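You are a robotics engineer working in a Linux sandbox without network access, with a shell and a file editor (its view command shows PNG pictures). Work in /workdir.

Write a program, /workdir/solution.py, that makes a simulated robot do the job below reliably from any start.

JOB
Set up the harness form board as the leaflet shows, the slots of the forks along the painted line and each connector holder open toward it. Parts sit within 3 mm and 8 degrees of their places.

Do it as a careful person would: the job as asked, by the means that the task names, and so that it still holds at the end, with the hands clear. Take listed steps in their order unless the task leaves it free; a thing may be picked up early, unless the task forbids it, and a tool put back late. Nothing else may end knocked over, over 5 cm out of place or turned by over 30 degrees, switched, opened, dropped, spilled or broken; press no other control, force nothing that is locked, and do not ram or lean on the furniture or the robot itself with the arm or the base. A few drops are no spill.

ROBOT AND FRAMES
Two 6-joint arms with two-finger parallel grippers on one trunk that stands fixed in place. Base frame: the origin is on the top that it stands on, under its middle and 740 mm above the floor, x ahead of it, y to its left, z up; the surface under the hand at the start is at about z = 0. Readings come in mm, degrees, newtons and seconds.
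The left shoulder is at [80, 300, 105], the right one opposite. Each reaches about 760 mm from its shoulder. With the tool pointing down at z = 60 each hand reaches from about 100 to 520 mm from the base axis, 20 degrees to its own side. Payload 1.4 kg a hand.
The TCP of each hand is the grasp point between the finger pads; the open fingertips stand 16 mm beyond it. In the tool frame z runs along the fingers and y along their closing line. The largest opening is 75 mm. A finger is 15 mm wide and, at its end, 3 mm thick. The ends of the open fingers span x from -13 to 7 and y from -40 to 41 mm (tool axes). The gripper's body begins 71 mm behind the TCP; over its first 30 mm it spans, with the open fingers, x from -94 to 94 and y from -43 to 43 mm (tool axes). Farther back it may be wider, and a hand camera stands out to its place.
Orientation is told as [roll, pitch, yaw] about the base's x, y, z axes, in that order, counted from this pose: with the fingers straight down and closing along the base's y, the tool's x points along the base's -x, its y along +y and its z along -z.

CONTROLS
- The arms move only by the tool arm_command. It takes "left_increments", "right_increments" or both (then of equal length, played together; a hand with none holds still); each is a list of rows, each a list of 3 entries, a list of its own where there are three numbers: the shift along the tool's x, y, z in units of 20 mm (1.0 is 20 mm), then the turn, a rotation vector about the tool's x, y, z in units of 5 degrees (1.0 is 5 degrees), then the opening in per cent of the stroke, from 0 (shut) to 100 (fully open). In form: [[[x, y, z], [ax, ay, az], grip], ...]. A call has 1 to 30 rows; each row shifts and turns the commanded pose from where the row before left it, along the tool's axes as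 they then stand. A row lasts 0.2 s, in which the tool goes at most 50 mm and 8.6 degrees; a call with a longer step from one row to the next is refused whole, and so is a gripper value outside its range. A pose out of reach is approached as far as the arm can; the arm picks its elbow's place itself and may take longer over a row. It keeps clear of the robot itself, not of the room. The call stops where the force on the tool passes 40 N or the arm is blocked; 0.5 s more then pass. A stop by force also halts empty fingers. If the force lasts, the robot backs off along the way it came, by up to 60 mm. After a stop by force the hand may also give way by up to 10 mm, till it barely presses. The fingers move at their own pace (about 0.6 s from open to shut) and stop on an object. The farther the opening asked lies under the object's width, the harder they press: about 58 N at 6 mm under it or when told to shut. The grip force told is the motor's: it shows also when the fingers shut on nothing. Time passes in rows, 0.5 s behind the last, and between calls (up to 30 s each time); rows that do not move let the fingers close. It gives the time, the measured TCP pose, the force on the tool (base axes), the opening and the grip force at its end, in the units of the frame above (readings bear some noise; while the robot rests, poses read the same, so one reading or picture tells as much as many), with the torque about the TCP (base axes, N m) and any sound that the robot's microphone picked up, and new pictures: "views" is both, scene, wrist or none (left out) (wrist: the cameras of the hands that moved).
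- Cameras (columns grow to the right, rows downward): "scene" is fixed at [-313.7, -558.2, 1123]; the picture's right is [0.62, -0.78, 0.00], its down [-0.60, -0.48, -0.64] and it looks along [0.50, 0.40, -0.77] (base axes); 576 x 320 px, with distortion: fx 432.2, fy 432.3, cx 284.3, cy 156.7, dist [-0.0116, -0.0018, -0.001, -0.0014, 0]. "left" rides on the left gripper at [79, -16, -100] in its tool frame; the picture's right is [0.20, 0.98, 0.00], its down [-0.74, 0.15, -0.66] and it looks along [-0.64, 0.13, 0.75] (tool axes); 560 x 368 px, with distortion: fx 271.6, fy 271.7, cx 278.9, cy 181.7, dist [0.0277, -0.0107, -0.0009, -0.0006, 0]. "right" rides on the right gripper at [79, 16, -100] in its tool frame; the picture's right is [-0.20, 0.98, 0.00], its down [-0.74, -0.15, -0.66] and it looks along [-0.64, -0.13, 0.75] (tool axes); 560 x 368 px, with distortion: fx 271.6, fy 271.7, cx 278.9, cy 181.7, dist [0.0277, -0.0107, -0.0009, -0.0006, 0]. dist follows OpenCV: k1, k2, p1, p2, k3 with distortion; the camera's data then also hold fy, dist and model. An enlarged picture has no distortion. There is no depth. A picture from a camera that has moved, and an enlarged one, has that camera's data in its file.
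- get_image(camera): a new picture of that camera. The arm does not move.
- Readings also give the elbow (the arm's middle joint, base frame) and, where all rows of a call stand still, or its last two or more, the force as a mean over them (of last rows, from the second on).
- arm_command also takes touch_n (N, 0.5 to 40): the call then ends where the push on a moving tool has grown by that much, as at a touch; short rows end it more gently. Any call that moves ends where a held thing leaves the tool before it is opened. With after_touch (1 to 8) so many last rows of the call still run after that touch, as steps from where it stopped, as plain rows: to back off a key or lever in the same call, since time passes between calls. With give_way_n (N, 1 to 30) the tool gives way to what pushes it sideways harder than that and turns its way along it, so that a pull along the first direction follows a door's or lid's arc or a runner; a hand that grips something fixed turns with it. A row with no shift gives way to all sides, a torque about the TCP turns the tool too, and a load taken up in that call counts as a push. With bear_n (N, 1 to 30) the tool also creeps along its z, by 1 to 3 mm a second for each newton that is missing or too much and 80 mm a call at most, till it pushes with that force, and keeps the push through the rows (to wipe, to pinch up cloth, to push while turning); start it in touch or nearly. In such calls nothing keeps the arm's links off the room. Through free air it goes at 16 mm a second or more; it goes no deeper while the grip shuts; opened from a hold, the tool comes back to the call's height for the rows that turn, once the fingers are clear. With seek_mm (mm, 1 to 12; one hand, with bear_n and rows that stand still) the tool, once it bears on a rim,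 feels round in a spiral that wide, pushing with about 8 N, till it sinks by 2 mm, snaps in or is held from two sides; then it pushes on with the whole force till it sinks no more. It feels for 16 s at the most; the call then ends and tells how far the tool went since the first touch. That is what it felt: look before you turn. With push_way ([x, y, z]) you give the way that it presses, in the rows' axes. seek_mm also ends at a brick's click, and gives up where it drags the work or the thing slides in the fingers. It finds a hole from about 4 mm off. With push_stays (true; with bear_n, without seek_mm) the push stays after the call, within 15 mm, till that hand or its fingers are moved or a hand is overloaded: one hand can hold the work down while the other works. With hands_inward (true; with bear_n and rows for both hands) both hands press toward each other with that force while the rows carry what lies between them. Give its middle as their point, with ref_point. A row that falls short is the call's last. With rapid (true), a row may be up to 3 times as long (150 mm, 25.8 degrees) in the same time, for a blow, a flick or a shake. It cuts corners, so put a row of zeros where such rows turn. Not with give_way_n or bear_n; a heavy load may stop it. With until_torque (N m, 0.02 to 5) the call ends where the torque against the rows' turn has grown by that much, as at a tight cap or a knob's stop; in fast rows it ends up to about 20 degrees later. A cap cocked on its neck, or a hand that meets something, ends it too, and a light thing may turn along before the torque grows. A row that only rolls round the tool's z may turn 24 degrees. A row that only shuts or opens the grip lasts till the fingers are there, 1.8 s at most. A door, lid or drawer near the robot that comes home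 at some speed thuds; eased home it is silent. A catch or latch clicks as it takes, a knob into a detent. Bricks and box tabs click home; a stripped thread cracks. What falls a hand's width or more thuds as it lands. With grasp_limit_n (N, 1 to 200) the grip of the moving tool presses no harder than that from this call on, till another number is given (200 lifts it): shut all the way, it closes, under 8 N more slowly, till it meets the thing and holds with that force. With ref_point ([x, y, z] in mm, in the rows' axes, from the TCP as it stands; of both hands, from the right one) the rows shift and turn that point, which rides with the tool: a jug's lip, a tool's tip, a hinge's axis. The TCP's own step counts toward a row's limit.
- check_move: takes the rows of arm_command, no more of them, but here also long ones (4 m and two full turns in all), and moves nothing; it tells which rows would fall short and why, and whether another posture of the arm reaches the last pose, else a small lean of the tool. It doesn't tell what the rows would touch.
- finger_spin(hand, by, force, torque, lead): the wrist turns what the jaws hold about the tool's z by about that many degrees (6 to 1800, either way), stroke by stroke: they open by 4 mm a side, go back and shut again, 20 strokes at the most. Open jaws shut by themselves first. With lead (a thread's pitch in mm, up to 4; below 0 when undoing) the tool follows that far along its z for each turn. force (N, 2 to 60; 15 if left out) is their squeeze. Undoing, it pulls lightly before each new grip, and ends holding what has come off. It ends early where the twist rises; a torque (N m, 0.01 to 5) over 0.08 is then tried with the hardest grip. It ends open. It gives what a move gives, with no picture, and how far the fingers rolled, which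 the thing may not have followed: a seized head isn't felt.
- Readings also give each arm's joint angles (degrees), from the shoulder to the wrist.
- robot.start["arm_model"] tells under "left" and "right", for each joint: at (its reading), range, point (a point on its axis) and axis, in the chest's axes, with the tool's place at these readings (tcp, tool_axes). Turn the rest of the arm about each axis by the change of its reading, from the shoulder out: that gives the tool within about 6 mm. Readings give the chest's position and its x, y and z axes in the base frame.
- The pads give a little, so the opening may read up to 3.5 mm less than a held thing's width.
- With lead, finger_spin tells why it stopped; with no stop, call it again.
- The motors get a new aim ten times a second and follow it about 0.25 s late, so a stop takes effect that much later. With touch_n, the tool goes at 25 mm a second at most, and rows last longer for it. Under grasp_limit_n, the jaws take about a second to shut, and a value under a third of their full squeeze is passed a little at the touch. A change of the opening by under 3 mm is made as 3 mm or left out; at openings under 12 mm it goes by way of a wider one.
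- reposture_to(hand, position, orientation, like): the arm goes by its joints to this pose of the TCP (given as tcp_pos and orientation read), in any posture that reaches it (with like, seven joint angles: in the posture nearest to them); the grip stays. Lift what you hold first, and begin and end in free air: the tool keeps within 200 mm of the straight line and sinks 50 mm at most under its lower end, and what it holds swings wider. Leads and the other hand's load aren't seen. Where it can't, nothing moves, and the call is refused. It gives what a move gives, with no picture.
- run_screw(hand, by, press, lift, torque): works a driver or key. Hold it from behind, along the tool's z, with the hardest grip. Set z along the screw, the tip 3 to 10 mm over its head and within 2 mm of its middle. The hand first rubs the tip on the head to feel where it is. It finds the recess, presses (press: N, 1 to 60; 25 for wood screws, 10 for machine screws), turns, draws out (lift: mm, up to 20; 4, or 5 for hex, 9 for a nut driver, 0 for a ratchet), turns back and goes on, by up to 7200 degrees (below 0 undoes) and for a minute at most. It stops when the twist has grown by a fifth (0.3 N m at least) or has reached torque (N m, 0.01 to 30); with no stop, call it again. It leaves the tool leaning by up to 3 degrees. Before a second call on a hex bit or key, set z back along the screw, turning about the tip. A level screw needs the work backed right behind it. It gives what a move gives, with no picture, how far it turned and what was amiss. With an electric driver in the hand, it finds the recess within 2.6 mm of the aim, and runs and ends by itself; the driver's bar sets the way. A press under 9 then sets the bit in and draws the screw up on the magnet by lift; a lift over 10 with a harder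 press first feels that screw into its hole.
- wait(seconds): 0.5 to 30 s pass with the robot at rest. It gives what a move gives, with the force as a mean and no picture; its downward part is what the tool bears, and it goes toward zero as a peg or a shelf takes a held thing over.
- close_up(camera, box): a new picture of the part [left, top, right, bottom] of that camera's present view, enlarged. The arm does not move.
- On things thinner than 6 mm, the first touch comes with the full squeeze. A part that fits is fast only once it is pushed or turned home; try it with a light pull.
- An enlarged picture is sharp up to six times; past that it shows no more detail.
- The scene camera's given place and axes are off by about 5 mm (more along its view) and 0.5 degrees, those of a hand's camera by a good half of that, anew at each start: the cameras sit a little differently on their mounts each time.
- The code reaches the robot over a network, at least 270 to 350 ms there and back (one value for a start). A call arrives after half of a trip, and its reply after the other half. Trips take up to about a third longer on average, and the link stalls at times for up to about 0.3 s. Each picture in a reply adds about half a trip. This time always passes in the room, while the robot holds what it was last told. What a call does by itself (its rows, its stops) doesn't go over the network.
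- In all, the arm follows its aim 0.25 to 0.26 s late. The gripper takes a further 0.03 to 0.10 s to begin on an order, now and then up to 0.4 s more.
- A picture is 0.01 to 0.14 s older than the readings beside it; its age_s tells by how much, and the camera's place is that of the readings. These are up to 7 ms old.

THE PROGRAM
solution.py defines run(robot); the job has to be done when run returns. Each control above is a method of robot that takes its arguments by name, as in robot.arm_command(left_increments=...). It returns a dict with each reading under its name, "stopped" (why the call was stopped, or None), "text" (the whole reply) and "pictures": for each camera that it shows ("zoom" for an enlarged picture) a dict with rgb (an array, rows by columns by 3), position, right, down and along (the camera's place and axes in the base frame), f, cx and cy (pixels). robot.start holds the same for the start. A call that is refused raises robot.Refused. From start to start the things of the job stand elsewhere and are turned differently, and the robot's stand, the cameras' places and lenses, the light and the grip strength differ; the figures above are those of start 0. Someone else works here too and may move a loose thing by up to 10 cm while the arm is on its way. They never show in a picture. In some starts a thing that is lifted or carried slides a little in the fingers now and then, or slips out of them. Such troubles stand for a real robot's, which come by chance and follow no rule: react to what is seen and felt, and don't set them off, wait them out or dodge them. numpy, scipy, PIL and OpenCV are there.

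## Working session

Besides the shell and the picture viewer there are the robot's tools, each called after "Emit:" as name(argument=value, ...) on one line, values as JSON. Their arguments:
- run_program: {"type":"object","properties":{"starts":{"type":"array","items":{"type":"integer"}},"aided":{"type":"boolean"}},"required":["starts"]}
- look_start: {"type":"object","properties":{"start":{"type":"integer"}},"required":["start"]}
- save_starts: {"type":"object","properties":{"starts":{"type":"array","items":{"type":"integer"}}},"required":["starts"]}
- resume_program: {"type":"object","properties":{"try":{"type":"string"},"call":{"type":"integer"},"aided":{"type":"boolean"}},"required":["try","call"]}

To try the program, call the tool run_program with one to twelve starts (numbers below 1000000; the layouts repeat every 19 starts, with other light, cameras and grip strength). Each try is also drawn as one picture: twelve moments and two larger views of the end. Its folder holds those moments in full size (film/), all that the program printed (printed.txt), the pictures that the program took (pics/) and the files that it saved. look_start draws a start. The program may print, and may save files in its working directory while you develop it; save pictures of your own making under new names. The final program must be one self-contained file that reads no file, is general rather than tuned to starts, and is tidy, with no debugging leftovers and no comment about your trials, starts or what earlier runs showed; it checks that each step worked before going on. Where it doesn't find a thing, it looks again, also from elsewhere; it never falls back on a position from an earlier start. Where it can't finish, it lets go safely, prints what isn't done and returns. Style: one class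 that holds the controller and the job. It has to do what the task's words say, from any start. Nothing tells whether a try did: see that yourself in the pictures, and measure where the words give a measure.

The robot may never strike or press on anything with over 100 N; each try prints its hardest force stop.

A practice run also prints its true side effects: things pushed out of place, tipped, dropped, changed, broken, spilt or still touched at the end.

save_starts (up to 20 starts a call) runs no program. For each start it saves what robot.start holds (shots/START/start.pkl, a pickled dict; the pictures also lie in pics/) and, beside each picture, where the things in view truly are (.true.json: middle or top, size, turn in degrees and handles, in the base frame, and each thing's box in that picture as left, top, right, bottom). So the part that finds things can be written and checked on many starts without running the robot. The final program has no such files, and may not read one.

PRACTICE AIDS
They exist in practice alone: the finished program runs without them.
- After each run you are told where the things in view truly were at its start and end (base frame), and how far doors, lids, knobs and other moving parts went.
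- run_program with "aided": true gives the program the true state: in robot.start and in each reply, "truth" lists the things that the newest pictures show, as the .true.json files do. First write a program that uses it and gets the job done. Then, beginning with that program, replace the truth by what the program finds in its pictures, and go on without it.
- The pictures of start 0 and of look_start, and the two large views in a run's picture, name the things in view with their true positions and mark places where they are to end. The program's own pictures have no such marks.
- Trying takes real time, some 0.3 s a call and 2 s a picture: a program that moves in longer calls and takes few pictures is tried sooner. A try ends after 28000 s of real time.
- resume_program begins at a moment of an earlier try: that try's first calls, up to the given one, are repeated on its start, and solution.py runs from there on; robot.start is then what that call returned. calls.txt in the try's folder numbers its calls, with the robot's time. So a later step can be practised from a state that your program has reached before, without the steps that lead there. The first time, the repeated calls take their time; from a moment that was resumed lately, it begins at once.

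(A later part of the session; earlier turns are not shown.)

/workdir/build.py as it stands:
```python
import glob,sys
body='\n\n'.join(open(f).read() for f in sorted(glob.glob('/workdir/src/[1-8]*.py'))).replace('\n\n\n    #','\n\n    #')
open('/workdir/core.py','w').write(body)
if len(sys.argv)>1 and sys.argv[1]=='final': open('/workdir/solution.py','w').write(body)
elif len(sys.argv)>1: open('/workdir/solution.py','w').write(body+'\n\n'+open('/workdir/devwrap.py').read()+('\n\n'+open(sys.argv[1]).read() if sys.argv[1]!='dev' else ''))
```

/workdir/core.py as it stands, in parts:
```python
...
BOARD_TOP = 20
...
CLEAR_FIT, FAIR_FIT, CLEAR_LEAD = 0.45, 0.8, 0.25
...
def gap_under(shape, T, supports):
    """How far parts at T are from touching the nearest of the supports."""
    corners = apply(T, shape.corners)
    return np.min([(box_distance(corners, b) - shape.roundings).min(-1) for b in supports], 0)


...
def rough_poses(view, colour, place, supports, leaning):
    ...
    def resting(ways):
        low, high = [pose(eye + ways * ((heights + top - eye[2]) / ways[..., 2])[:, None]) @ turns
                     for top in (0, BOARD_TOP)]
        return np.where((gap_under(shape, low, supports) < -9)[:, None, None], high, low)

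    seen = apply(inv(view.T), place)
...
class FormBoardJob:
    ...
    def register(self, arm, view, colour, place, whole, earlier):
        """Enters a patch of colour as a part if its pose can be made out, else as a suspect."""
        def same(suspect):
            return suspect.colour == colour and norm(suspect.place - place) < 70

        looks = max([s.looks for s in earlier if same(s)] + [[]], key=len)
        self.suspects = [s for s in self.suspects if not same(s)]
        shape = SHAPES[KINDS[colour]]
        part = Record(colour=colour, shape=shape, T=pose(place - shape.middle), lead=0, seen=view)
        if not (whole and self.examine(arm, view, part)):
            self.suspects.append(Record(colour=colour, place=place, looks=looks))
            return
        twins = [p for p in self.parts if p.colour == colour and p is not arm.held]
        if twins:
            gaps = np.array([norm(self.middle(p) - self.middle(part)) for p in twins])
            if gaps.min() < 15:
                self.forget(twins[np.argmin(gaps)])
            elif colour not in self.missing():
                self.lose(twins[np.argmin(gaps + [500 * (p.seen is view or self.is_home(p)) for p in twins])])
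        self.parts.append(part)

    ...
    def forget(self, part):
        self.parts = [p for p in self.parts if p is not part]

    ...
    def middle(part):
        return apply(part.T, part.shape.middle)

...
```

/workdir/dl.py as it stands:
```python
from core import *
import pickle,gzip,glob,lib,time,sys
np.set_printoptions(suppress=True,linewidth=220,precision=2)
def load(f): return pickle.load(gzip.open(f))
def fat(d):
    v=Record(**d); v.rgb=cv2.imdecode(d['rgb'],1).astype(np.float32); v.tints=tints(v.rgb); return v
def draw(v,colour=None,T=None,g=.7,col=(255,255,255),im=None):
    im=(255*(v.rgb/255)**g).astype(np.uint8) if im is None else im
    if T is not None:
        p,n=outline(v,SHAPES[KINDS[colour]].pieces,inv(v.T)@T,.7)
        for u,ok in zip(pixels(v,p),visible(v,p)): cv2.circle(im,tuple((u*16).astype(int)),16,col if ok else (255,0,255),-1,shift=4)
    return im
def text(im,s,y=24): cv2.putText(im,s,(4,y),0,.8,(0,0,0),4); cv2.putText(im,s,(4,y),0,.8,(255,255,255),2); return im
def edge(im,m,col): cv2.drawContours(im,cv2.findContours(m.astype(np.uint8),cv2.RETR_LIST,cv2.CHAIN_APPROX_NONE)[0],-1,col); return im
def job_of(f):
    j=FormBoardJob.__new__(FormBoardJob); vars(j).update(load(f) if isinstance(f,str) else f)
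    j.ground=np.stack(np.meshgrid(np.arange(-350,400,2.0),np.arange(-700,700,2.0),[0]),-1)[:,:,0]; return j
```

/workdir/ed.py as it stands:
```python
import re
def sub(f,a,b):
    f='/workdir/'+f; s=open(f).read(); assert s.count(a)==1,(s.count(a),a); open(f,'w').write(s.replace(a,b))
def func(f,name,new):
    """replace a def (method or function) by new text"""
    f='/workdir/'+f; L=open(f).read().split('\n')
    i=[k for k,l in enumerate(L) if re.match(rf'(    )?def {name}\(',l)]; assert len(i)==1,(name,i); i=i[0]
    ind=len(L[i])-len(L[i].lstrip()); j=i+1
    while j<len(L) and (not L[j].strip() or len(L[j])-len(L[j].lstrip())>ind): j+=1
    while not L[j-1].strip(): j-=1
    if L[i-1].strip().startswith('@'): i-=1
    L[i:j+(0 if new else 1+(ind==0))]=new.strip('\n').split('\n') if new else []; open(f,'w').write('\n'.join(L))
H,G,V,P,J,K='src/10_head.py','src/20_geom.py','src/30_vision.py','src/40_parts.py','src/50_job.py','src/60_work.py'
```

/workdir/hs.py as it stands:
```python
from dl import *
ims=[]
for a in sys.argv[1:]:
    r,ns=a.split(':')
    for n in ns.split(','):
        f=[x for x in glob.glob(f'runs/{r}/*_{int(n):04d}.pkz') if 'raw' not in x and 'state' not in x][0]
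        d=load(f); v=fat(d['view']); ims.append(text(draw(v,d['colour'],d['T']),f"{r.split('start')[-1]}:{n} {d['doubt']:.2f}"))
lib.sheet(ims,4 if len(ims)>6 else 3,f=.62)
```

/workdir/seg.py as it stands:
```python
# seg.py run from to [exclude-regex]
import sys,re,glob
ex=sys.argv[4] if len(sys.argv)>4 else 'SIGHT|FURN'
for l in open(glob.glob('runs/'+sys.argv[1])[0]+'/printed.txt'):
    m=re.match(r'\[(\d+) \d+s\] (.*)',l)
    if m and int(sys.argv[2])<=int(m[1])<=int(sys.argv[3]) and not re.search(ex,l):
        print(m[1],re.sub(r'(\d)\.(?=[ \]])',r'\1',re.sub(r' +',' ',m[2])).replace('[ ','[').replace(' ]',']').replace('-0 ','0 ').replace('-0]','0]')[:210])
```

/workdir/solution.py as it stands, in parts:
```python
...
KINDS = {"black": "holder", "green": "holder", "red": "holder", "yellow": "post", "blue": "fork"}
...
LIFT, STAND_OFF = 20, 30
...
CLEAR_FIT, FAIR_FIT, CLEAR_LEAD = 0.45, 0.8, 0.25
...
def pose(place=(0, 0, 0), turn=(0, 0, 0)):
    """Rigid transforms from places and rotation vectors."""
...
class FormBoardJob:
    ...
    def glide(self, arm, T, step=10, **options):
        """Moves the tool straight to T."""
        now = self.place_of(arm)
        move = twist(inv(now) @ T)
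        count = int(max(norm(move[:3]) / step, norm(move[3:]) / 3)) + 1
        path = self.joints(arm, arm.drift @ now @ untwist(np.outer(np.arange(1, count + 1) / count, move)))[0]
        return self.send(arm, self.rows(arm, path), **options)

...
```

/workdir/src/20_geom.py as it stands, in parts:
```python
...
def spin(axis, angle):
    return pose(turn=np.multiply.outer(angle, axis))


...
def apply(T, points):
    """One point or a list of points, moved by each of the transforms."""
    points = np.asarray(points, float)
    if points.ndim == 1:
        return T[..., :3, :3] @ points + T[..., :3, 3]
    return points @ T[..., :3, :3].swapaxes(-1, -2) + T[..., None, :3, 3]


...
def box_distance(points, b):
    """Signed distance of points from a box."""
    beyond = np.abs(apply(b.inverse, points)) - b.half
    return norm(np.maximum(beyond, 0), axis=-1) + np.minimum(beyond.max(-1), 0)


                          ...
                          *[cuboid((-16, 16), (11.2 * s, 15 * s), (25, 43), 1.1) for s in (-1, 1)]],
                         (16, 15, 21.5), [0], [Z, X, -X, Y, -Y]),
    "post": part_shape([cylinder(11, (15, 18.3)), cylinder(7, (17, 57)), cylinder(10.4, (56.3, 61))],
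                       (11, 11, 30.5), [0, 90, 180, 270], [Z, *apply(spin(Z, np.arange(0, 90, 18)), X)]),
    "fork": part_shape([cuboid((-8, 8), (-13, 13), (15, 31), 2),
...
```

```bash
cd /workdir && sed -n 241,480p src/60_work.py; cat src/80_run.py; cat devwrap.py
```

```text
            if abs(arm.opening + 1 - leg.width) < 4:
                arm.held, part.in_hand, part.width = part, inv(reached) @ part.T, leg.width
                self.glide(arm, pose((LIFT + 2) * Z) @ reached, 6)
                return
        avoid.append((arm, T))
        self.set_fingers(arm, opening)
        self.withdraw(arm, T)

    def rise(self, arm, T, height, back=0):
        """Moves the tool from near T to a height above it and back along the fingers, as joints and room allow."""
        shifts = height * self.way_out(T) - back * T[:3, 2], (height + back) * Z, (height + back / 2) * Z
        ends = [q for q in (self.raised(arm, arm.drift @ T, shift) for shift in shifts) if q is not None]
        if ends:
            self.follow(arm, [ends[np.argmax(self.clearance(arm, np.array(ends))[0].clip(None, 3))]], 15)

    def withdraw(self, arm, T):
        self.glide(arm, pose(LIFT * self.way_out(T)) @ T, 6)
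        self.rise(arm, T, LIFT + 5, STAND_OFF)

    def look_in_hand(self, arm, learn=True):
        """Measures how the held part sits in the fingers; tells whether it could be made out."""
        part = arm.held
        view = self.look(arm, part, learn)
        near = self.close_up(arm, view, self.middle(part), part)
        tool = self.place_of(arm)
        fit = held_pose(near, part, tool)
        if fit.doubt < FAIR_FIT:
            part.in_hand, part.T, part.lead = inv(tool) @ fit.T, fit.T, fit.lead
        return fit.doubt < FAIR_FIT

    def bring(self, arm, goal, spot, avoid):
        """Carries the held part to just above the spot, or above the next best one; gives that spot, or None."""
        part, seen = arm.held, False
        for _ in range(12):
            if np.isinf(self.pose_costs(arm, part, spot[None] @ inv(part.in_hand), np.array([part.width]), avoid)[0]) \
                    or self.room_for(part, apply(spot, [25 * Z]))[0] < 20:
                leg = self.plan(part, goal, avoid)
                if leg is None:
                    break
                spot = leg.spot
            T = spot @ inv(part.in_hand)
            if seen and self.over(arm, T):
                return spot
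            seen = self.hover(arm, T, LIFT + 10)
            if seen:
                self.look_in_hand(arm)
            else:
                avoid.append((arm, T))
        return None

    def press(self, arm, force, turn=0, rows=4, **options):
        """Presses the held part straight down while turning it about its peg; gives the height of the peg's foot."""
        down, foot = -self.place_of(arm)[2, :3], arm.held.in_hand[:3, 3]
        self.send(arm, [[[0, 0, 0], (turn / rows / 5 * down).tolist(), 0]] * rows,
                  bear_n=force, push_way=down.tolist(), ref_point=foot.tolist(), **options)
        return apply(self.place_of(arm), foot)[2]

    def insert(self, arm, spot, attempt):
        """Presses the held part's peg into the hole under it, feeling for it if need be; tells whether it went in.

        Under the push a leaning wrist yields and drives the peg the way that the fingers point, so the aim is short.
        """
        part, entered = arm.held, BOARD_TOP - 7
        T, wiggle = spot @ inv(part.in_hand), 10 if KINDS[part.colour] == "post" else 6
        aside = -(2 if attempt else 1.3) * T[:3, 2] * (1, 1, 0) + 1.6 * (attempt > 1) * spin(Z, 90 * attempt)[:3, 0]
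        if not self.approach(arm, pose(aside) @ T, Z, (LIFT + 2, PEG_LENGTH + 2.5), 0.7):
            return False
        height = self.press(arm, 7, rows=10)
        for turn in (wiggle, -2 * wiggle, wiggle):
            if height > entered:
                height = self.press(arm, 6, turn)
        if spot[2, 3] + 1 < height < entered:
            self.press(arm, max(20 * T[2, 2] ** 2, 10), rows=6)
        self.look_in_hand(arm, learn=False)
        askew = (twist(part.T)[5] + 45) % 90 - 45
        if in_hole(part.T) and KINDS[part.colour] != "post" and abs(askew) > 2.5:
            self.press(arm, 6, np.clip(askew, -6, 6))
        return in_hole(part.T)

    def put(self, arm, goal, spot, avoid):
        """Puts the held part in its hole, or where it can be gripped better, and checks how it stands."""
        part = arm.held
        for attempt in range(6):
            spot = self.bring(arm, goal, spot, avoid)
            if spot is None:
                break
            T = spot @ inv(part.in_hand)
            if self.insert(arm, spot, attempt) if in_hole(spot) else self.lower(arm, T):
                self.release(arm, spot)
                break
            self.glide(arm, pose((LIFT + 2) * Z) @ T, 6)
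            if KINDS[part.colour] == "post":
                part.in_hand = part.in_hand @ spin(Z, 36)
        if arm.held:
            self.lay_down(arm)
        self.confirm(arm, part)

    def lower(self, arm, T):
        """Lowers the held part till it rests on what is under it; tells whether that is at T."""
        self.approach(arm, T, Z, (LIFT, 5), 3)
        self.press(arm, 3, rows=6)
        return self.place_of(arm)[2, 3] < T[2, 3] + 5

    def lay_down(self, arm):
        """Gets rid of the held part on a free patch nearby, whichever way it hangs in the fingers."""
        part = arm.held
        beds = self.beds(part, spin(Y, 180) @ part.in_hand) + self.beds(part, self.tool(arm) @ part.in_hand)
        costs = self.reach_costs(arm, np.reshape(beds, (-1, 4, 4)) @ inv(part.in_hand), [])
        for i in np.argsort(costs)[:min(12, np.isfinite(costs).sum())]:
            T = beds[i] @ inv(part.in_hand)
            if self.hover(arm, T, LIFT + 10):
                self.lower(arm, T)
                break
        self.release(arm, self.place_of(arm) @ part.in_hand)

    def release(self, arm, spot):
        part, arm.held, T = arm.held, None, self.place_of(arm)
        part.T = spot
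        self.set_fingers(arm, self.opening_at(arm, part, T, part.width))
        self.withdraw(arm, T)

    def drag(self, part):
        """Drags a part toward more room, with the shut fingertips on top of it."""
        top = np.r_[apply(part.T, 23 * Z)[:2], apply(part.T, part.shape.corners)[:, 2].max() + 5]
        ways = apply(spin(Z, np.arange(0, 360, 15)), 40 * X)
        places = self.middle(part) + np.multiply.outer((0.3, 1), ways)
        room = self.room_for(part, places).clip(None, 60)
        for b in self.supports()[1:] if self.middle(part)[2] < BOARD_TOP + 5 else ():
            room = np.minimum(room, box_distance(places, b))
        way = ways[np.argmax(room.sum(0) - 0.2 * self.awkwardness(places[1]))]
        tools = np.array([pose(top, turn * Z) @ spin(Y, 180 + lean) @ pose(-FINGERTIP * Z)
                          for turn in range(0, 360, 20) for lean in range(-60, 31, 15)])
        costs = np.array([sum(self.pose_costs(arm, part, T, np.zeros(len(T)), []) for T in (tools, pose(way) @ tools))
                          for arm in self.arms])
        for choice in np.argsort(costs, axis=None)[:min(8, np.isfinite(costs).sum())]:
            arm, T = self.arms[choice // len(tools)], tools[choice % len(tools)]
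            arm.grip = 0
            if self.hover(arm, T, LIFT + 10) and self.approach(arm, T, Z, (10, 0), 3):
                rows = [[(share * way @ T[:3, :3] / 20).tolist(), [0, 0, 0], 0] for share in [0] * 6 + [0.1] * 10]
                self.send(arm, rows, bear_n=3, push_way=(-T[2, :3]).tolist())
                self.withdraw(arm, pose(way) @ T)
                part.T, part.lead = pose(way / 2) @ part.T, 0
                self.confirm(None, part)
                return

    def confirm(self, arm, part):
        """Looks at a part till its pose is beyond doubt, from other sides if need be."""
        looks, found = [], False
        for attempt in range(4):
            if attempt:
                arm = self.look_at(self.middle(part), looks)
            if arm and self.examine(arm, self.look(arm, part), part):
                found = True
                if part.lead >= CLEAR_LEAD or KINDS[part.colour] != "holder":
                    break
        if not found:
            self.lose(part)

    # ------------------------------------------------------------------------------------------------ the steps

    def work_on(self, colour, avoid):
        """Moves one part for a step of the leaflet; tells whether there was a move to make."""
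        self.empty_hands()
        self.survey(25 if colour in self.missing() else 3)
        move = self.next_move(colour, avoid)
        if move:
            part, goal = move
            leg = self.pick(part, goal, avoid)
            if leg:
                self.put(leg.arm, goal, leg.spot, avoid)
        return bool(move)

    def loosen(self, colour, by_dragging):
        """Looks again at the loose parts that hold up a step, or drags those that are not in a hole."""
        goals = np.reshape(self.open_goals(colour), (-1, 4, 4))[:, :3, 3]
        for part in [p for p in self.parts if not self.is_home(p)]:
            if part.colour == colour or (norm(goals - self.middle(part), axis=1) < 60).any():
                if by_dragging and not in_hole(part.T):
                    self.drag(part)
                else:
                    self.confirm(None, part)

    def set_parts(self, colour):
        """Carries out one step of the leaflet, starting afresh from what is seen after each mishap."""
        avoid, standstills = [], 0
        for _ in range(10 + 6 * len(GOALS[colour])):
            if not self.open_goals(colour) or standstills == 6:
                return
            with reported("Starting the step afresh"):
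                if not self.work_on(colour, avoid):
                    avoid, standstills = [], standstills + 1
                    self.loosen(colour, by_dragging=standstills % 2 == 0)

    def empty_hands(self):
        for arm in self.arms:
            if arm.held:
                self.rise(arm, self.place_of(arm), LIFT)
                self.lay_down(arm)

    def inspect(self):
        """Looks once more at every part that has been set."""
        waiting = [p for p in self.parts if self.is_home(p)]
        while waiting:
            first = waiting.pop(0)
            arm = self.look_at(self.middle(first), [])
            if arm:
                view = self.look(arm)
                waiting = [p for p in waiting if not (p.seen is view and self.examine(arm, view, p))]
                if not self.examine(arm, view, first):
                    self.confirm(None, first)

    def set_up_board(self):
        self.learn_arms()
        self.survey(40)
        for _ in range(3):
            for colour in STEPS:
                self.set_parts(colour)
            with reported("The inspection was cut short"):
                self.inspect()
            if not any(self.open_goals(colour) for colour in STEPS):
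                return

    def park_arms(self):
        for arm in self.arms:
            self.park(arm)

    def run(self):
        for stage in (self.set_up_board, self.empty_hands, self.park_arms):
            with reported("Stopped"):
                stage()
        for colour in STEPS:
            if self.open_goals(colour):
                print(f"Not done: {len(self.open_goals(colour))} {colour} {KINDS[colour]}(s) not set")
def run(robot):
    FormBoardJob(robot).run()
# ---- DEV WRAPPER (not in the final file)
import pickle as _pk, time as _tm, traceback as _tb, os as _os, gzip as _gz
np.set_printoptions(suppress=True, linewidth=220, precision=2)
LIMIT=900
class Spy:
    def __init__(s, robot):
        s._r=robot; s.start=robot.start; s.Refused=robot.Refused; s.truth={}; s.n=0; s.t=robot.start.get('time',0); s.pics=0; s.last=robot.start; s.real=0; s.hard=[]; s.all=[]
        s.keep(robot.start)
    def keep(s,r):
        if r.get('truth') is not None:
            s.now=r['truth']
            for t in r['truth']:
                s.all=[u for u in s.all if not(u['name']==t['name'] and norm(np.subtract(u['centre'],t['centre']))<15)]+[t]
    def __getattr__(s,name):
        def f(**k):
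            if s.n>LIMIT: raise KeyboardInterrupt
            t0=_tm.time(); r=getattr(s._r,name)(**k); s.real+=_tm.time()-t0; s.n+=1; s.t=r.get('time',s.t); s.pics+=len(r.get('pictures',{})); s.keep(r)
            if 'left_tcp_pos' in r: s.last=r
            if name=='check_move':
                if 'short' in r['text']: log('CHECK',r['text'][:400].replace('\n',' | '))
            elif name not in('close_up','get_image'):
                ex=[l for l in r['text'].split('\n') if not l.startswith(('time','left_','right_','chest','head pan','stops so far','hardest press','left joints allow','right joints allow'))]
                if ex or r['stopped']: log('REPLY',ex)
                s.hard=[l for l in r['text'].split('\n') if l.startswith(('hardest','stops so'))]
            return r
        return f
def log(*a): print(f'[{SPY.n} {SPY.t:.0f}s]',*a,flush=True)
NAMES={'blue':'routing fork','yellow':'corner post','red':'red connector holder','green':'green connector holder','black':'black connector holder'}
def true_base():
    best=None
    for t in SPY.all:
        if t['name']=='peg block':
            s=np.sign(apply(pose((*JOB.base[:2],0),JOB.base[2]*Z),t['centre'])[1])
            b=twist(pose((20,295*s,11))@inv(pose(t['centre'],(t['yaw']+90)*Z)))[[0,1,5]]; e=norm((b-JOB.base)*(1,1,3))
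            if best is None or e<best[0]: best=e,b
    bl=[t for t in SPY.all if t['name']=='peg block'][:2]
    if len(bl)==2 and bl[0]['yaw']==bl[1]['yaw'] and abs(norm(np.subtract(bl[0]['centre'],bl[1]['centre']))-590)<2:
        d=np.subtract(bl[0]['centre'],bl[1]['centre']); d*=np.sign(d[1])
        return twist(pose((20,0,11))@inv(pose(np.mean([t['centre'] for t in bl],0),np.degrees(np.arctan2(-d[0],d[1]))*Z)))[[0,1,5]]
    return best[1] if best and best[0]<25 else JOB.base
def truth_of(colour,place):
    b=true_base(); B=pose((*b[:2],0),b[2]*Z)
    c=[dict(t,w=apply(B,t['centre']),wyaw=t['yaw']+b[2]) for t in SPY.all[::-1] if t['name']==NAMES.get(colour,colour)]
    return min(c,key=lambda t:norm(t['w']-place)) if c else None
def describe(colour,T):
    sh=SHAPES[KINDS[colour]]; m=apply(T,sh.middle); t=truth_of(colour,m); tilt=angle_between(T[:3,2],Z); yaw=np.degrees(np.arctan2(T[1,0],T[0,0]))
    s=f'{colour} at {m.round(1)} tilt {tilt:.1f} yaw {yaw:.1f}'+(f' up {T[2,:3].round(2)}' if tilt>10 else '')
    if t is not None:
        p=360/len(sh.turns); s+=f" | err {(m-t['w']).round(1)} dtilt {tilt-t['tilt']:.1f}"+(f" dyaw {(yaw-t['wyaw']+p/2)%p-p/2:.1f}" if t['tilt']<10 else '')
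    return s
def slim(v):
    return dict(rgb=cv2.imencode('.png',v.rgb.clip(0,255).astype(np.uint8))[1],T=v.T,f=v.f,centre=v.centre,size=v.size,q=v.q,**{k:getattr(v,k) for k in('depth','clutter','gripper','ground') if hasattr(v,k)})
def dump(name,o):
    with _gz.open(f'{name}_{SPY.n:04d}.pkz','wb',compresslevel=1) as f: _pk.dump(o,f)
_identify=identify
def identify(view,part,place,supports):
    t0=_tm.time(); f=_identify(view,part,place,supports); colour=part.colour
    log('ID',describe(colour,f.T),f'doubt {f.doubt:.2f} lead {f.lead:.2f}',np.array(getattr(f,'terms',0)),f'dist {norm(place-view.T[:3,3]):.0f} {_tm.time()-t0:.1f}s')
    dump('id',dict(view=slim(view),colour=colour,place=place,supports=supports,T=f.T,doubt=f.doubt,truth=truth_of(colour,place),T0=part.T,lead0=part.lead))
    return f
_held=held_pose
def held_pose(view,part,tool):
    t0=_tm.time(); f=_held(view,part,tool); colour,in_hand=part.colour,part.in_hand
    log('HELD',colour,'change',twist(inv(tool@in_hand)@f.T).round(1),f'doubt {f.doubt:.2f} lead {f.lead:.2f}',np.array(getattr(f,'terms',0)),f'{_tm.time()-t0:.1f}s',describe(colour,f.T))
    dump('held',dict(view=slim(view),colour=colour,tool=tool,in_hand=in_hand,T=f.T,doubt=f.doubt,truth=truth_of(colour,apply(f.T,part.shape.middle)),T0=part.T,lead0=part.lead))
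    return f
def spy_on(name,before=None,after=None):
    if not hasattr(FormBoardJob,name): return
    f=getattr(FormBoardJob,name)
    def g(self,*a,**k):
        m=before(self,*a,**k) if before else None
        r=f(self,*a,**k)
        if after: after(self,r,m,*a,**k)
        return r
    setattr(FormBoardJob,name,g)
spy_on('sight_board',lambda s,arm,v,*a:(len(arm.sightings),s.tool(arm,v.q)),lambda s,r,m,arm,v,*a:len(arm.sightings)>m[0] and log('SIGHT',arm.name,len(arm.sightings),'q',v.q.round(),'before',twist(arm.sightings[-1].inverse@m[1]).round(1),'after',twist(arm.sightings[-1].inverse@s.tool(arm,v.q)).round(1)))
def _furn(s,r,m):
    o=[]
    for b in s.blocks:
        t=truth_of('peg block',b.T[:3,3]); o.append((twist(b.T)[[0,1,5]].round(),t and np.r_[t['w'][:2],(t['wyaw']+180)%180-90].round()))
    t=truth_of('form board leaflet',X); e=s.leaflet.T@inv(spin(Y,28)@pose((40,0,150)))@pose(96.5*X)
    log('FURN',*[x for p in o for x in p],'leaflet',twist(e)[[0,1,5]].round(),t and np.r_[t['w'][:2],t['wyaw']+90].round())
spy_on('place_furniture',None,_furn)
spy_on('lose',lambda s,p:log('LOSE',p.colour,s.middle(p).round()))
spy_on('register',lambda s,arm,v,c,p,w,e:log('BLOB',arm.name,c,p.round(),w))
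spy_on('look_at',lambda s,p,l,*a:log('INSPECT',p.round(),len(l)))
spy_on('take_in',None,lambda s,r,m,arm,v,*a:dump('raw',slim(v)))
spy_on('find_way',None,lambda s,r,m,arm,g,*a:a and log('NOWAY' if r is None else 'DETOUR',arm.name,arm.q.round(),g.round(),s.clearance(arm,np.array([arm.q,g]))))
def gname(G): return f"lean {np.degrees(np.arctan2(G[2,0],-G[2,2])):.0f} close {np.degrees(np.arctan2(-G[0,1],G[1,1])):.0f} tip {apply(G,16*Z).round()}"
QUIET=[]
spy_on('next_move',lambda s,*a:(QUIET.append(1),_tm.time())[1],lambda s,r,m,c,*a:(QUIET.clear(),log('NEXT',c,f'{_tm.time()-m:.1f}s',r and (describe(r[0].colour,r[0].T),r[1][:2,3]))))
for _n in('insert','lower','lay_down','release','take','inspect'): spy_on(_n,None,lambda s,r,m,*a,_n=_n:log(_n.upper(),r,[x.name for x in s.arms if x.held]))
spy_on('plan',lambda s,*a:_tm.time(),lambda s,r,m,p,*a:QUIET or log('PLAN',p.colour,f'{_tm.time()-m:.1f}s',r and f'{r.cost:.0f}',r and [f"{n} {gname(G)} -> {S[:3,3].round()} {'up' if S[2,2]>.9 else 'bed'}" for n,G,S in getattr(r,'legs',[(r.arm.name,r.grip,r.spot)])]))
spy_on('glide',None,lambda s,r,m,arm,T,*a,**k:log('glide',r,'miss',(s.place_of(arm)[:3,3]-T[:3,3]).round(1),twist(s.place_of(arm)@inv(T))[3:].round(1),'F',arm.force,'op',arm.opening,k or ''))
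spy_on('set_fingers',None,lambda s,r,m,arm,o,*a,**k:log('FINGERS',o,'->',arm.opening,SPY.last[arm.name+'_gripper_force'],'F',arm.force))
spy_on('press',lambda s,arm,*a,**k:s.place_of(arm),lambda s,r,m,arm,*a,**k:log('PRESS',a,k,f'-> {r:.1f} moved',twist(s.place_of(arm))[:3]-m[:3,3],twist(s.place_of(arm)@inv(m))[3:].round(1),'F',arm.force))
def _tb_on(name):
    f=getattr(FormBoardJob,name)
    def g(self,*a,**k):
        try: return f(self,*a,**k)
        except Exception as e:
            if not isinstance(e,RuntimeError): print('TRACE',_tb.format_exc()[-1200:].replace('\n',' | '))
            raise
    setattr(FormBoardJob,name,g)
for _n in('work_on','loosen','set_up_board','inspect'): _tb_on(_n)
spy_on('loosen',lambda s,*a,**k:(log('NUDGE',a,k),dump('state',state(s))))
def state(s):
    d={k:v for k,v in vars(s).items() if k not in('robot','ground')}
    d['arms']=[Record(**dict(vars(a),held=None)) for a in s.arms]
    d['parts']=[Record(**dict(vars(p),seen=None)) for p in s.parts]
    return d
def main(job): job.run()
def run(robot):
    global SPY,JOB
    SPY=Spy(robot); t0=_tm.time()
    try:
        JOB=FormBoardJob(SPY); main(JOB)
    except BaseException: print(_tb.format_exc()[-900:])
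    dump('state',state(JOB))
    print('\n'*3000); print(f'calls {SPY.n} pics {SPY.pics} sim {SPY.t:.0f}s real {_tm.time()-t0:.0f}s (robot {SPY.real:.0f}s)',*SPY.hard,*globals().get('NOTE',[]))
```

```bash
cd /workdir && cp -r src src_bak24 && python build.py && (time python t8.py '02[14]_*' id > tmp/t8_before.txt 2>&1); tail -30 tmp/t8_before.txt; cat t8.py
```

```text
tart127/id_0177 red 0.33->0.33 lead 0.25 [ 1.5  0.1 -1.   4.   1.2]
tart129/id_0103 black 0.68->0.68 lead 0.12 [ 0.2  0.5  1.1  0.8 -0. ]
tart130/id_0070 red 0.66->0.68 lead 0.12 [-1.2  1.   0.8  0.9  1.1]
tart130/id_0081 black 0.23->0.22 lead 0.21 [ 21.4   9.6  -6.5  89.7 -44.7]
tart132/id_0087 black 0.40->0.40 lead 0.25 [-3.1  1.8 -2.4  7.8  0.5]
tart133/id_0025 yellow 0.21->0.21 lead 0.00 [ -0.9  -0.2   2.5   1.1 -36.9]
tart133/id_0147 black 0.71->0.66 lead 0.14 [-0.5  0.6 -0.2  0.4 -0.7]
tart133/id_0274 green 0.78->0.78 lead 0.02 [   4.3   -2.6  -19.1 -178.8   -0. ]
tart133/id_0278 green 0.87->0.86 lead -0.06 [  0.8  -6.5  -7.5 -86.9   0. ]
tart133/id_0282 green 0.90->0.90 lead -0.10 [  0.2  -4.5  -5.5 -91.1  -0. ]
tart133/id_0286 green 0.59->0.60 lead 0.11 [  6.9   1.   -7.6 -92.9  -0. ]
tart133/id_0290 green 0.58->0.57 lead 0.17 [  6.3   0.5  -7.8 -94.4  -0. ]
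tart133/id_0380 green 0.09->0.09 lead 0.14 [-18.7  -6.3  -8.6 -39.4   0. ]
tart133/id_0456 red 0.26->0.27 lead 0.25 [  9.4 -16.   -4.3  43.7  -0. ]
tart142/id_0050 blue 0.67->0.64 lead 0.16 [-2.7 -8.9 -5.9 41.3 14. ]
tart142/id_0051 blue 0.72->0.73 lead 0.04 [-4.  -9.8 -7.  43.9 84.6]
tart142/id_0060 red 0.38->0.38 lead 0.25 [-0.4  3.2 -1.9  6.8  0.1]
tart142/id_0069 blue 0.69->0.68 lead 0.12 [  6.4   2.1  -3.4   1.8 -16.8]
tart142/id_0070 blue 1.93->1.18 lead -0.38 [ 13.9   3.7  -4.8  42.3 -16.4]
tart142/id_0248 red 0.34->0.34 lead 0.25 [-2.7  1.8 -1.   6.   0.8]
tart142/id_0387 yellow 0.45->0.34 lead 0.15 [-0.2  0.4  3.2 -4.2 -0. ]
tart142/id_0453 yellow 0.31->0.30 lead 0.17 [-0.2 -0.5  3.1 -4.1 -0. ]
tart142/id_0585 blue 5.01->4.97 lead -4.17 [ 1.3 -0.4  1.1 -0.2 -0. ]
tart143/id_0046 blue 0.14->0.14 lead 0.25 [ 1.5  0.4  0.1  5.  -0. ]
tart143/id_0056 blue 1.27->1.27 lead -0.47 [-11.4 -52.1   0.3   0.1  32. ]
tart143/id_0061 blue 0.92->0.92 lead -0.12 [ 0.5  0.8  1.   0.3 -0.6]
tart149/id_0145 green 0.18->0.21 lead 0.25 [ 0.3  0.5 -0.1  5.  -0.5]
775 fail 25 unclear 68 p50/p90 [0.66 0.58 0.58 0.74 0.29] [2.69 1.99 2.08 2.6  1.66]
775 fail 25 unclear 69 p50/p90 [0.66 0.57 0.58 0.75 0.29] [2.73 1.98 2.08 2.54 1.69]
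time 0.4816594656052128
# t8.py <runglob> held|id : refit dumps, compare with truth
from dl import *
from multiprocessing import Pool
cv2.setNumThreads(1)
def err(d,T):
    t=d['truth']; sh=SHAPES[KINDS[d['colour']]]
    if t is None: return np.zeros(5)
    p=360/len(sh.turns); yaw=np.degrees(np.arctan2(T[1,0],T[0,0])); m=apply(T,sh.middle)
    return np.r_[m-t['w']+.5*Z,angle_between(T[:3,2],Z)-t['tilt'],((yaw-t['wyaw']+p/2)%p-p/2)*(t['tilt']<30)*(not(d['colour']=='yellow' and 33<t['w'][2]<50))]
def one(f):
    d=load(f); v=fat(d['view']); sh=SHAPES[KINDS[d['colour']]]
    if '015_' in f and 'tool' in d:
        w={'holder':30 if abs(d['in_hand'][1,1])>.7 else 32,'fork':26 if abs(d['in_hand'][1,1])>.7 else 16,'post':20.8 if apply(inv(d['in_hand']),5*Z)[2]>50 else 14}[KINDS[d['colour']]]
        v.depth=np.where(v.gripper>0,np.minimum(gripper_depth(v,inv(d['tool'])@v.T,w-1)[1],v.ground),v.depth)
    part=Record(colour=d['colour'],shape=sh,T=d['T0'],lead=d['lead0'],in_hand=d.get('in_hand')); t0=time.time()
    r=held_pose(v,part,d['tool']) if 'tool' in d else identify(v,part,d['place'],d['supports'])
    r.view=None
    return f,d['colour'],d['doubt'],err(d,d['T']),r,err(d,r.T),time.time()-t0
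if __name__=='__main__':
    R=Pool(2).map(one,[f for f in sorted(glob.glob(f'runs/{sys.argv[1]}/{sys.argv[2]}_*')) if len(sys.argv)<4 or abs(load(f)['in_hand'][1,3])<1e-6]); ims=[]
    for f,c,d0,e0,r,e,t in R:
        if r.doubt>.65 or norm(e[:3])>(4 if sys.argv[2]=='held' else 7) or abs(e[3])>4 or abs(e[4])>8:
            print(f[10:-4],c,f'{d0:.2f}->{r.doubt:.2f} lead {r.lead:.2f}',e.round(1)); ims.append(text(draw(fat(load(f)['view']),c,r.T),f[14:-4]))
    for k,dk in((3,lambda x:x[2]),(5,lambda x:x[4].doubt)): print(len(R),'fail',sum(dk(x)>.8 for x in R),'unclear',sum(dk(x)>.45 for x in R),'p50/p90',*np.percentile([abs(x[k]) for x in R],[50,90],axis=0))
    print('time',np.mean([x[-1] for x in R]))
    if ims: lib.sheet(ims[:20],5,f=.5)
real	3m31.632s
user	6m20.783s
sys	0m5.611s
```

```bash
cd /workdir && cat > e15.py <<'E'
from ed import *
sub(G,"(16, 15, 21.5), [0], [Z, X, -X, Y, -Y]),","(16, 15, 21.5), [0], [Z, -Z, X, -X, Y, -Y]),")
sub(G,"[0, 90, 180, 270], [Z, *apply(spin(Z, np.arange(0, 90, 18)), X)]),","[0, 90, 180, 270], [Z, -Z, *apply(spin(Z, np.arange(0, 90, 18)), X)]),")
sub(J,'''            gaps = np.array([norm(self.middle(p) - self.middle(part)) for p in twins])
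            if gaps.min() < 15:
                self.forget(twins[np.argmin(gaps)])
''','''            gaps = np.array([norm(self.middle(p) - self.middle(part)) for p in twins])
            nearest = twins[np.argmin(gaps)]
            if gaps.min() < (15 if min(nearest.lead, part.lead) >= CLEAR_LEAD else 30):
                self.forget(nearest)
''')
E
python e15.py && python build.py && python t8.py '024_start133' id | tail -14; python seg.py 024_start133 225 275 'glide' | cut -c1-220 | head -60
```

```text
tart133/id_0025 yellow 0.21->0.21 lead 0.00 [ -0.9  -0.2   2.5   1.1 -36.9]
tart133/id_0147 black 0.71->0.66 lead 0.14 [-0.5  0.6 -0.2  0.4 -0.7]
tart133/id_0274 green 0.78->0.78 lead 0.02 [  -0.1    0.5  -15.  -179.6   -0. ]
tart133/id_0278 green 0.87->0.85 lead -0.05 [  0.8  -6.5  -7.5 -86.9   0. ]
tart133/id_0282 green 0.90->0.90 lead -0.10 [  0.2  -4.5  -5.5 -91.1  -0. ]
tart133/id_0286 green 0.59->0.60 lead 0.11 [  6.9   1.   -7.6 -92.9  -0. ]
tart133/id_0290 green 0.58->0.57 lead 0.18 [  6.3   0.5  -7.8 -94.4  -0. ]
tart133/id_0380 green 0.09->0.09 lead 0.14 [-18.7  -6.3  -8.6 -39.4   0. ]
tart133/id_0456 red 0.26->0.27 lead 0.25 [  9.4 -16.   -4.3  43.7  -0. ]
72 fail 2 unclear 8 p50/p90 [0.55 0.54 0.62 0.73 0.17] [1.46 2.26 2.89 3.77 1.22]
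72 fail 2 unclear 8 p50/p90 [0.53 0.54 0.59 0.73 0.18] [1.43 2.22 2.87 3.78 1.16]
time 0.5325391027662489
225 SIGHT left 16 q [61 20 84 77 90 -92] before [0 -0.5 -0.2 0 0 0.1] after [-0.1 -0.4 -0.1 0 0 0.1]
226 ID green at [-41.8 -36.6 35.3] tilt 91.1 yaw -64.5 up [0.04 -1 -0.02] | err [-0.2 -0.1 0.3] dtilt 1.1 doubt 0.31 lead 0.03 0 dist 185 0.6s
226 INSPECT [-42 -37 35] 0
229 SIGHT left 17 q [45 9 92 81 68 -104] before [0.3 -0.6 0.2 -0.1 -0.1 0] after [0.2 -0.5 0.2 -0.1 -0.1 0]
230 ID green at [-41.6 -35.6 35.7] tilt 90.0 yaw -65.1 up [0 -1 0] | err [0 1 0.7] dtilt 0.0 doubt 0.10 lead 0.25 0 dist 216 0.4s
230 FURN [22 -296 0] [20 -295 0] [22 296 0] [20 295 0] leaflet [284 8 0] [281 10 0]
230 NEXT green 0.6s ('green at [-41.9 -36.3 34.8] tilt 90.0 yaw -65.1 up [0 -1 0] | err [-0.4 0.3 -0.2] dtilt -0.0', array([70., -156]))
230 PLAN green 0.6s 168 ['left lean 90 close -90 tip [0 5 27] -> [-34 -42 35] bed']
233 SIGHT left 18 q [58 20 87 75 89 -100] before [-0.3 0.2 0.2 0.1 0.1 0.2] after [-0.3 0.2 0.2 0.1 0 0.2]
234 ID green at [-41.6 -35.9 35.7] tilt 90.2 yaw -65.0 up [0 -1 0] | err [0 0.6 0.7] dtilt 0.2 doubt 0.12 lead 0.25 0 dist 185 0.3s
234 FURN [22 -296 0] [20 -295 0] [22 296 0] [20 295 0] leaflet [284 8 0] [281 10 0]
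234 PLAN green 0.4s 167 ['left lean 90 close -90 tip [0 5 27] -> [-67 -58 35] bed']
240 FINGERS 0 -> 31.2 57.9 F [-2.6 2.8 -0.3]
241 TAKE None ['left']
244 SIGHT left 19 q [60 23 87 71 90 -68] before [-0.5 -0.6 0.2 0 0 0.1] after [-0.5 -0.5 0.2 0 0 0.1]
245 HELD green change [0 -3.5 -0.2 -0.6 -0.3 -0.1] doubt 0.32 lead 0.25 0 0.2s green at [-54.8 -38 70] tilt 90.7 yaw -34.7 up [0.01 -1 -0.01] | err [-0.2 0.9 0] dtilt 0.7
248 PRESS (3,) {'rows': 6} -> 35.1 moved [-0.08 0.31 -3.48] [-0.1 -0.1 0] F [1.5 -3.7 7.6]
248 LOWER True ['left']
249 FINGERS 52.0 -> 52.1 0.1 F [0.4 -0.9 0.6]
251 RELEASE None []
252 SIGHT left 20 q [60 24 82 76 90 -68] before [1 -0.2 -0.1 0 0.1 0] after [0.9 -0.1 -0.1 0 0.1 0]
253 ID green at [-55.6 -40.6 35.9] tilt 90.4 yaw -35.0 up [0 -1 -0.01] | err [-0.1 0.4 0.9] dtilt 0.4 doubt 0.12 lead 0.25 0 dist 184 0.7s
253 FURN [22 -296 0] [20 -295 0] [22 296 0] [20 295 0] leaflet [284 8 0] [281 10 0]
253 NEXT green 0.3s ('green at [-55.8 -41.1 34.8] tilt 90.0 yaw -35.0 up [0 -1 0] | err [-0.3 -0.1 -0.2] dtilt 0.0', array([70., -156]))
253 PLAN green 0.3s 114 ['left lean -55 close 90 tip [0 4 24] -> [-70 78 5] up']
257 SIGHT left 21 q [29 21 99 67 56 79] before [0.4 0.3 0.3 -0.2 -0.2 -0.1] after [0.3 0.1 0.2 -0.1 -0.2 -0.1]
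258 ID green at [-56 -41.1 35.7] tilt 90.5 yaw -35.0 up [-0.02 -1 -0.01] | err [-0.5 -0.1 0.7] dtilt 0.5 doubt 0.44 lead 0.24 0 dist 187 0.3s
258 FURN [22 -296 0] [20 -295 0] [22 296 0] [20 295 0] leaflet [284 8 0] [281 10 0]
258 PLAN green 0.3s 112 ['left lean -55 close 90 tip [0 4 24] -> [-70 78 5] up']
264 FINGERS 0 -> 31.2 57.9 F [1.2 -0.6 1.9]
265 TAKE None ['left']
266 DROP green 25 35
267 LOSE green [-74 78 22]
267 INSPECT [-74 78 22] 0
270 SIGHT left 22 q [8 -5 115 66 64 -27] before [-0.2 0.4 0 -0.1 0 -0.1] after [-0.1 0.4 0 -0.1 0 -0.1]
270 BLOB left green [17 104 43] False
270 INSPECT [17 104 43] 0
273 SIGHT left 23 q [17 -4 105 62 69 -25] before [-0.4 -0.8 0.4 0 -0.1 0.2] after [-0.3 -0.7 0.4 0 -0.1 0.2]
273 BLOB left green [20 99 42] True
274 ID green at [30.5 89.6 22.4] tilt 1.2 yaw 99.0 | err [4.3 -2.5 -19.6] dtilt -178.8 doubt 0.78 lead 0.02 0 dist 225 3.0s
274 FURN [22 -296 0] [20 -295 0] [22 296 0] [20 295 0] leaflet [284 8 0] [281 10 0]
274 NEXT green 0.2s ('green at [28.5 91.6 25.3] tilt 0.0 yaw 99.0 | err [2.3 -0.6 -16.7] dtilt -180.0', array([70., -156]))
274 PLAN green 0.2s 43 ['left lean -25 close 180 tip [-5 0 23] -> [70 -156 5] up']
```

```bash
cd /workdir && python hs.py 024_start133:274,278,282,286,290,380; python seg.py 024_start133 274 300 'glide|SIGHT|FURN' | cut -c1-220 | head -40
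```

```text
274 ID green at [30.5 89.6 22.4] tilt 1.2 yaw 99.0 | err [4.3 -2.5 -19.6] dtilt -178.8 doubt 0.78 lead 0.02 0 dist 225 3.0s
274 NEXT green 0.2s ('green at [28.5 91.6 25.3] tilt 0.0 yaw 99.0 | err [2.3 -0.6 -16.7] dtilt -180.0', array([70., -156]))
274 PLAN green 0.2s 43 ['left lean -25 close 180 tip [-5 0 23] -> [70 -156 5] up']
278 ID green at [27 85.9 34.2] tilt 93.1 yaw 100.0 up [1 0 -0.05] | err [0.8 -6.3 -7.8] dtilt -86.9 doubt 0.87 lead -0.07 0 dist 183 2.0s
278 LOSE green [28 92 25]
278 INSPECT [28 92 25] 0
281 BLOB left green [18 102 42] True
282 ID green at [26.4 87.7 36] tilt 88.9 yaw -113.9 up [1 0.01 0.02] | err [0.2 -4.5 -6] dtilt -91.1 doubt 0.90 lead -0.10 0 dist 213 2.0s
282 INSPECT [18 102 42] 1
285 BLOB left green [17 91 42] True
286 ID green at [33 93.1 33.9] tilt 87.1 yaw -84.7 up [0 1 0.05] | err [6.9 1 -8.1] dtilt -92.9 doubt 0.59 lead 0.13 0 dist 224 1.9s
286 NEXT green 0.2s ('green at [32.1 93 34.8] tilt 90.0 yaw -84.7 up [0 1 0] | err [5.9 0.8 -7.2] dtilt -90.0', array([70., -156]))
286 PLAN green 0.2s 119 ['left lean 40 close 90 tip [0 -3 23] -> [-70 -78 5] up']
290 ID green at [32.4 92.7 33.7] tilt 85.6 yaw -85.8 up [0.01 1 0.08] | err [6.3 0.5 -8.3] dtilt -94.4 doubt 0.58 lead 0.17 0 dist 173 1.9s
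290 PLAN green 0.2s 116 ['left lean 35 close 90 tip [0 -3 23] -> [-70 -78 5] up']
296 FINGERS 0 -> 31.2 57.9 F [-2.3 3.1 0.3]
297 TAKE None ['left']
```

View /workdir/tmp/m.png

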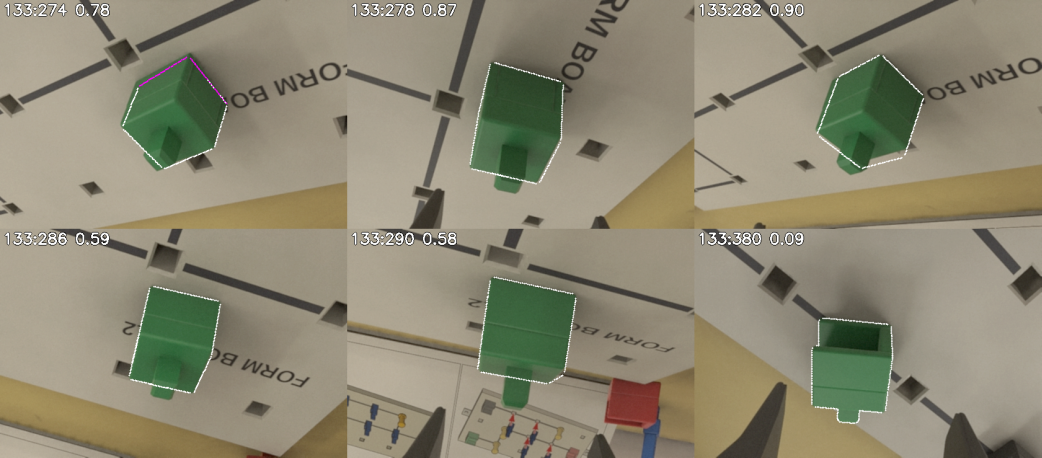

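```bash
cd /workdir && cat > e16.py <<'E'
from ed import *
sub(P,'''        return np.where((gap_under(shape, low, supports) < -9)[:, None, None], high, low)
''','''        under = apply(low, shape.middle) * (1, 1, 0) + BOARD_TOP / 2 * Z
        sunk = np.min([gap_under(shape, low, supports)] + [box_distance(under, b) for b in supports], 0) < -9
        return np.where(sunk[:, None, None], high, low)
''')
E
python e16.py && python build.py && python t8.py '024_start133' id | tail -14; python seg.py 024_start133 296 385 'glide|SIGHT|FURN|PRESS' | cut -c1-220 | head -50
```

```text
tart133/id_0025 yellow 0.21->0.21 lead 0.00 [ -0.9  -0.2   2.5   1.1 -36.9]
tart133/id_0147 black 0.71->0.66 lead 0.14 [-0.5  0.6 -0.2  0.4 -0.7]
tart133/id_0290 green 0.58->0.57 lead 0.18 [  6.3   0.5  -7.8 -94.4  -0. ]
tart133/id_0380 green 0.09->0.09 lead 0.14 [-18.7  -6.3  -8.6 -39.4   0. ]
tart133/id_0456 red 0.26->0.27 lead 0.25 [  9.4 -16.   -4.3  43.7  -0. ]
72 fail 2 unclear 8 p50/p90 [0.55 0.54 0.62 0.73 0.17] [1.46 2.26 2.89 3.77 1.22]
72 fail 0 unclear 5 p50/p90 [0.51 0.52 0.53 0.8  0.18] [1.3  1.11 1.55 2.27 1.16]
time 0.4286497433980306
296 FINGERS 0 -> 31.2 57.9 F [-2.3 3.1 0.3]
297 TAKE None ['left']
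302 HELD green change [-0.2 -3.3 -4.8 -0.2 0 -0.2] doubt 1.13 lead -0.33 0 1.0s green at [-65.8 -77.6 53.3] tilt 0.4 yaw 89.7 | err [8.8 -0.2 -7.7] dtilt -94.6
310 HELD green change [-0.1 -3.3 -4.6 -0.3 0 0] doubt 1.07 lead -0.27 0 1.0s green at [-56.2 -79.8 28.7] tilt 6.5 yaw 90.3 | err [10.3 0.4 -6.3] dtilt -81.5
310 INSERT False ['left']
315 HELD green change [-0.1 -3.3 -4.9 -0.2 0 -0.2] doubt 1.10 lead -0.30 0 1.0s green at [-73 -76.7 43.2] tilt 3.3 yaw 89.6 | err [2.5 1.7 5.2] dtilt -93.7
321 HELD green change [-0.1 -3.4 -4.7 -0.4 0 0] doubt 1.05 lead -0.25 0 1.1s green at [-56 -79.3 28.7] tilt 6.9 yaw 90.1 | err [10.5 -0.1 -6.3] dtilt -81.1
321 INSERT False ['left']
326 HELD green change [-0.1 -3.4 -5 -0.2 0 -0.2] doubt 1.11 lead -0.31 0 1.2s green at [-74 -77.7 43.4] tilt 3.0 yaw 89.4 | err [1.6 -0.3 5.4] dtilt -94.0
332 HELD green change [-0.1 -3.4 -4.8 -0.4 -0.1 0] doubt 1.09 lead -0.29 0 1.1s green at [-57.4 -78.3 27.3] tilt 6.5 yaw 90.2 | err [10.2 0 -7.7] dtilt -81.5
332 INSERT False ['left']
337 HELD green change [-0.1 -3.3 -4.9 -0.1 0 -0.2] doubt 1.13 lead -0.33 0 1.1s green at [-71.5 -78.3 43.4] tilt 3.0 yaw 89.7 | err [9.1 0.3 -8.6] dtilt -95.0
343 HELD green change [-0.1 -3.4 -4.8 -0.4 0 0] doubt 1.10 lead -0.30 0 1.1s green at [-56.8 -80.9 28.4] tilt 6.4 yaw 90.1 | err [9.7 0.3 -6.6] dtilt -81.6
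343 INSERT False ['left']
348 HELD green change [-0.1 -3.4 -5 -0.2 0 -0.2] doubt 1.12 lead -0.32 0 1.2s green at [-73.4 -76.8 42.5] tilt 3.1 yaw 89.6 | err [8.2 -0.2 -8.5] dtilt -94.9
354 HELD green change [0 -3.3 -4.7 -0.2 -0.1 0.1] doubt 1.07 lead -0.27 0 1.1s green at [-54.7 -80.1 28.5] tilt 6.2 yaw 90.1 | err [9.8 0.1 -6.5] dtilt -81.8
354 INSERT False ['left']
359 HELD green change [-0.1 -3.4 -5 -0.1 0 -0.2] doubt 1.12 lead -0.32 0 1.0s green at [-72.8 -77.6 42.4] tilt 3.1 yaw 89.6 | err [8.8 0 -8.6] dtilt -94.9
369 HELD green change [0.4 -3.6 -1.7 0 0 0] doubt 1.06 lead -0.26 0 1.1s green at [-57.4 -76.7 31.2] tilt 5.8 yaw 89.8 | err [10.2 0.6 -3.8] dtilt -82.2
369 INSERT False ['left']
375 LOWER True ['left']
376 FINGERS 52.0 -> 52.3 0.0 F [-0.3 0.5 -0.5]
378 RELEASE None []
378 LAY_DOWN None []
380 ID green at [-77.2 -46.3 35.9] tilt 90.6 yaw 126.1 up [0 1 -0.01] | err [0.1 1.2 0.9] dtilt 0.6 doubt 0.09 lead 0.14 0 dist 186 0.3s
380 INSPECT [-78 -47 35] 0
```

```bash
cd /workdir && cat > e17.py <<'E'
from ed import *
sub(K,'''"""Measures how the held part sits in the fingers; tells whether it could be made out."""''','''"""Measures how the held part sits in the fingers, and notes the doubt that is left."""''')
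sub(K,'''        if fit.doubt < FAIR_FIT:
            part.in_hand, part.T, part.lead = inv(tool) @ fit.T, fit.T, fit.lead
        return fit.doubt < FAIR_FIT
''','''        part.doubt = fit.doubt
        if fit.doubt < FAIR_FIT:
            part.in_hand, part.T, part.lead = inv(tool) @ fit.T, fit.T, fit.lead
''')
sub(K,'''            self.glide(arm, pose((LIFT + 2) * Z) @ T, 6)
            if KINDS[part.colour] == "post":
''','''            self.glide(arm, pose((LIFT + 2) * Z) @ T, 6)
            if attempt and part.doubt >= FAIR_FIT:
                break
            if KINDS[part.colour] == "post":
''')
E
python e17.py && python build.py final && python -c "import ast;ast.parse(open('solution.py').read())" && awk 'length>120' solution.py; wc solution.py; grep -n "look_in_hand" solution.py; tail -5 solution.py; (python t8.py '02[14]_*' id > tmp/t8_after.txt 2>&1); tail -3 tmp/t8_after.txt; diff <(cut -d' ' -f1 tmp/t8_before.txt) <(cut -d' ' -f1 tmp/t8_after.txt)
```

```text
 1937 12454 99515 solution.py
1718:    def look_in_hand(self, arm, learn=True):
1744:                self.look_in_hand(arm)
1772:        self.look_in_hand(arm, learn=False)
                print(f"Not done: {len(self.open_goals(colour))} {colour} {KINDS[colour]}(s) not set")


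def run(robot):
    FormBoardJob(robot).run()
775 fail 25 unclear 68 p50/p90 [0.66 0.58 0.58 0.74 0.29] [2.69 1.99 2.08 2.6  1.66]
775 fail 23 unclear 66 p50/p90 [0.64 0.57 0.57 0.73 0.29] [2.7  1.95 1.96 2.53 1.63]
time 0.4574436559984761
27d26
< tart123/id_0686
48,51d46
< tart133/id_0274
< tart133/id_0278
< tart133/id_0282
< tart133/id_0286
```

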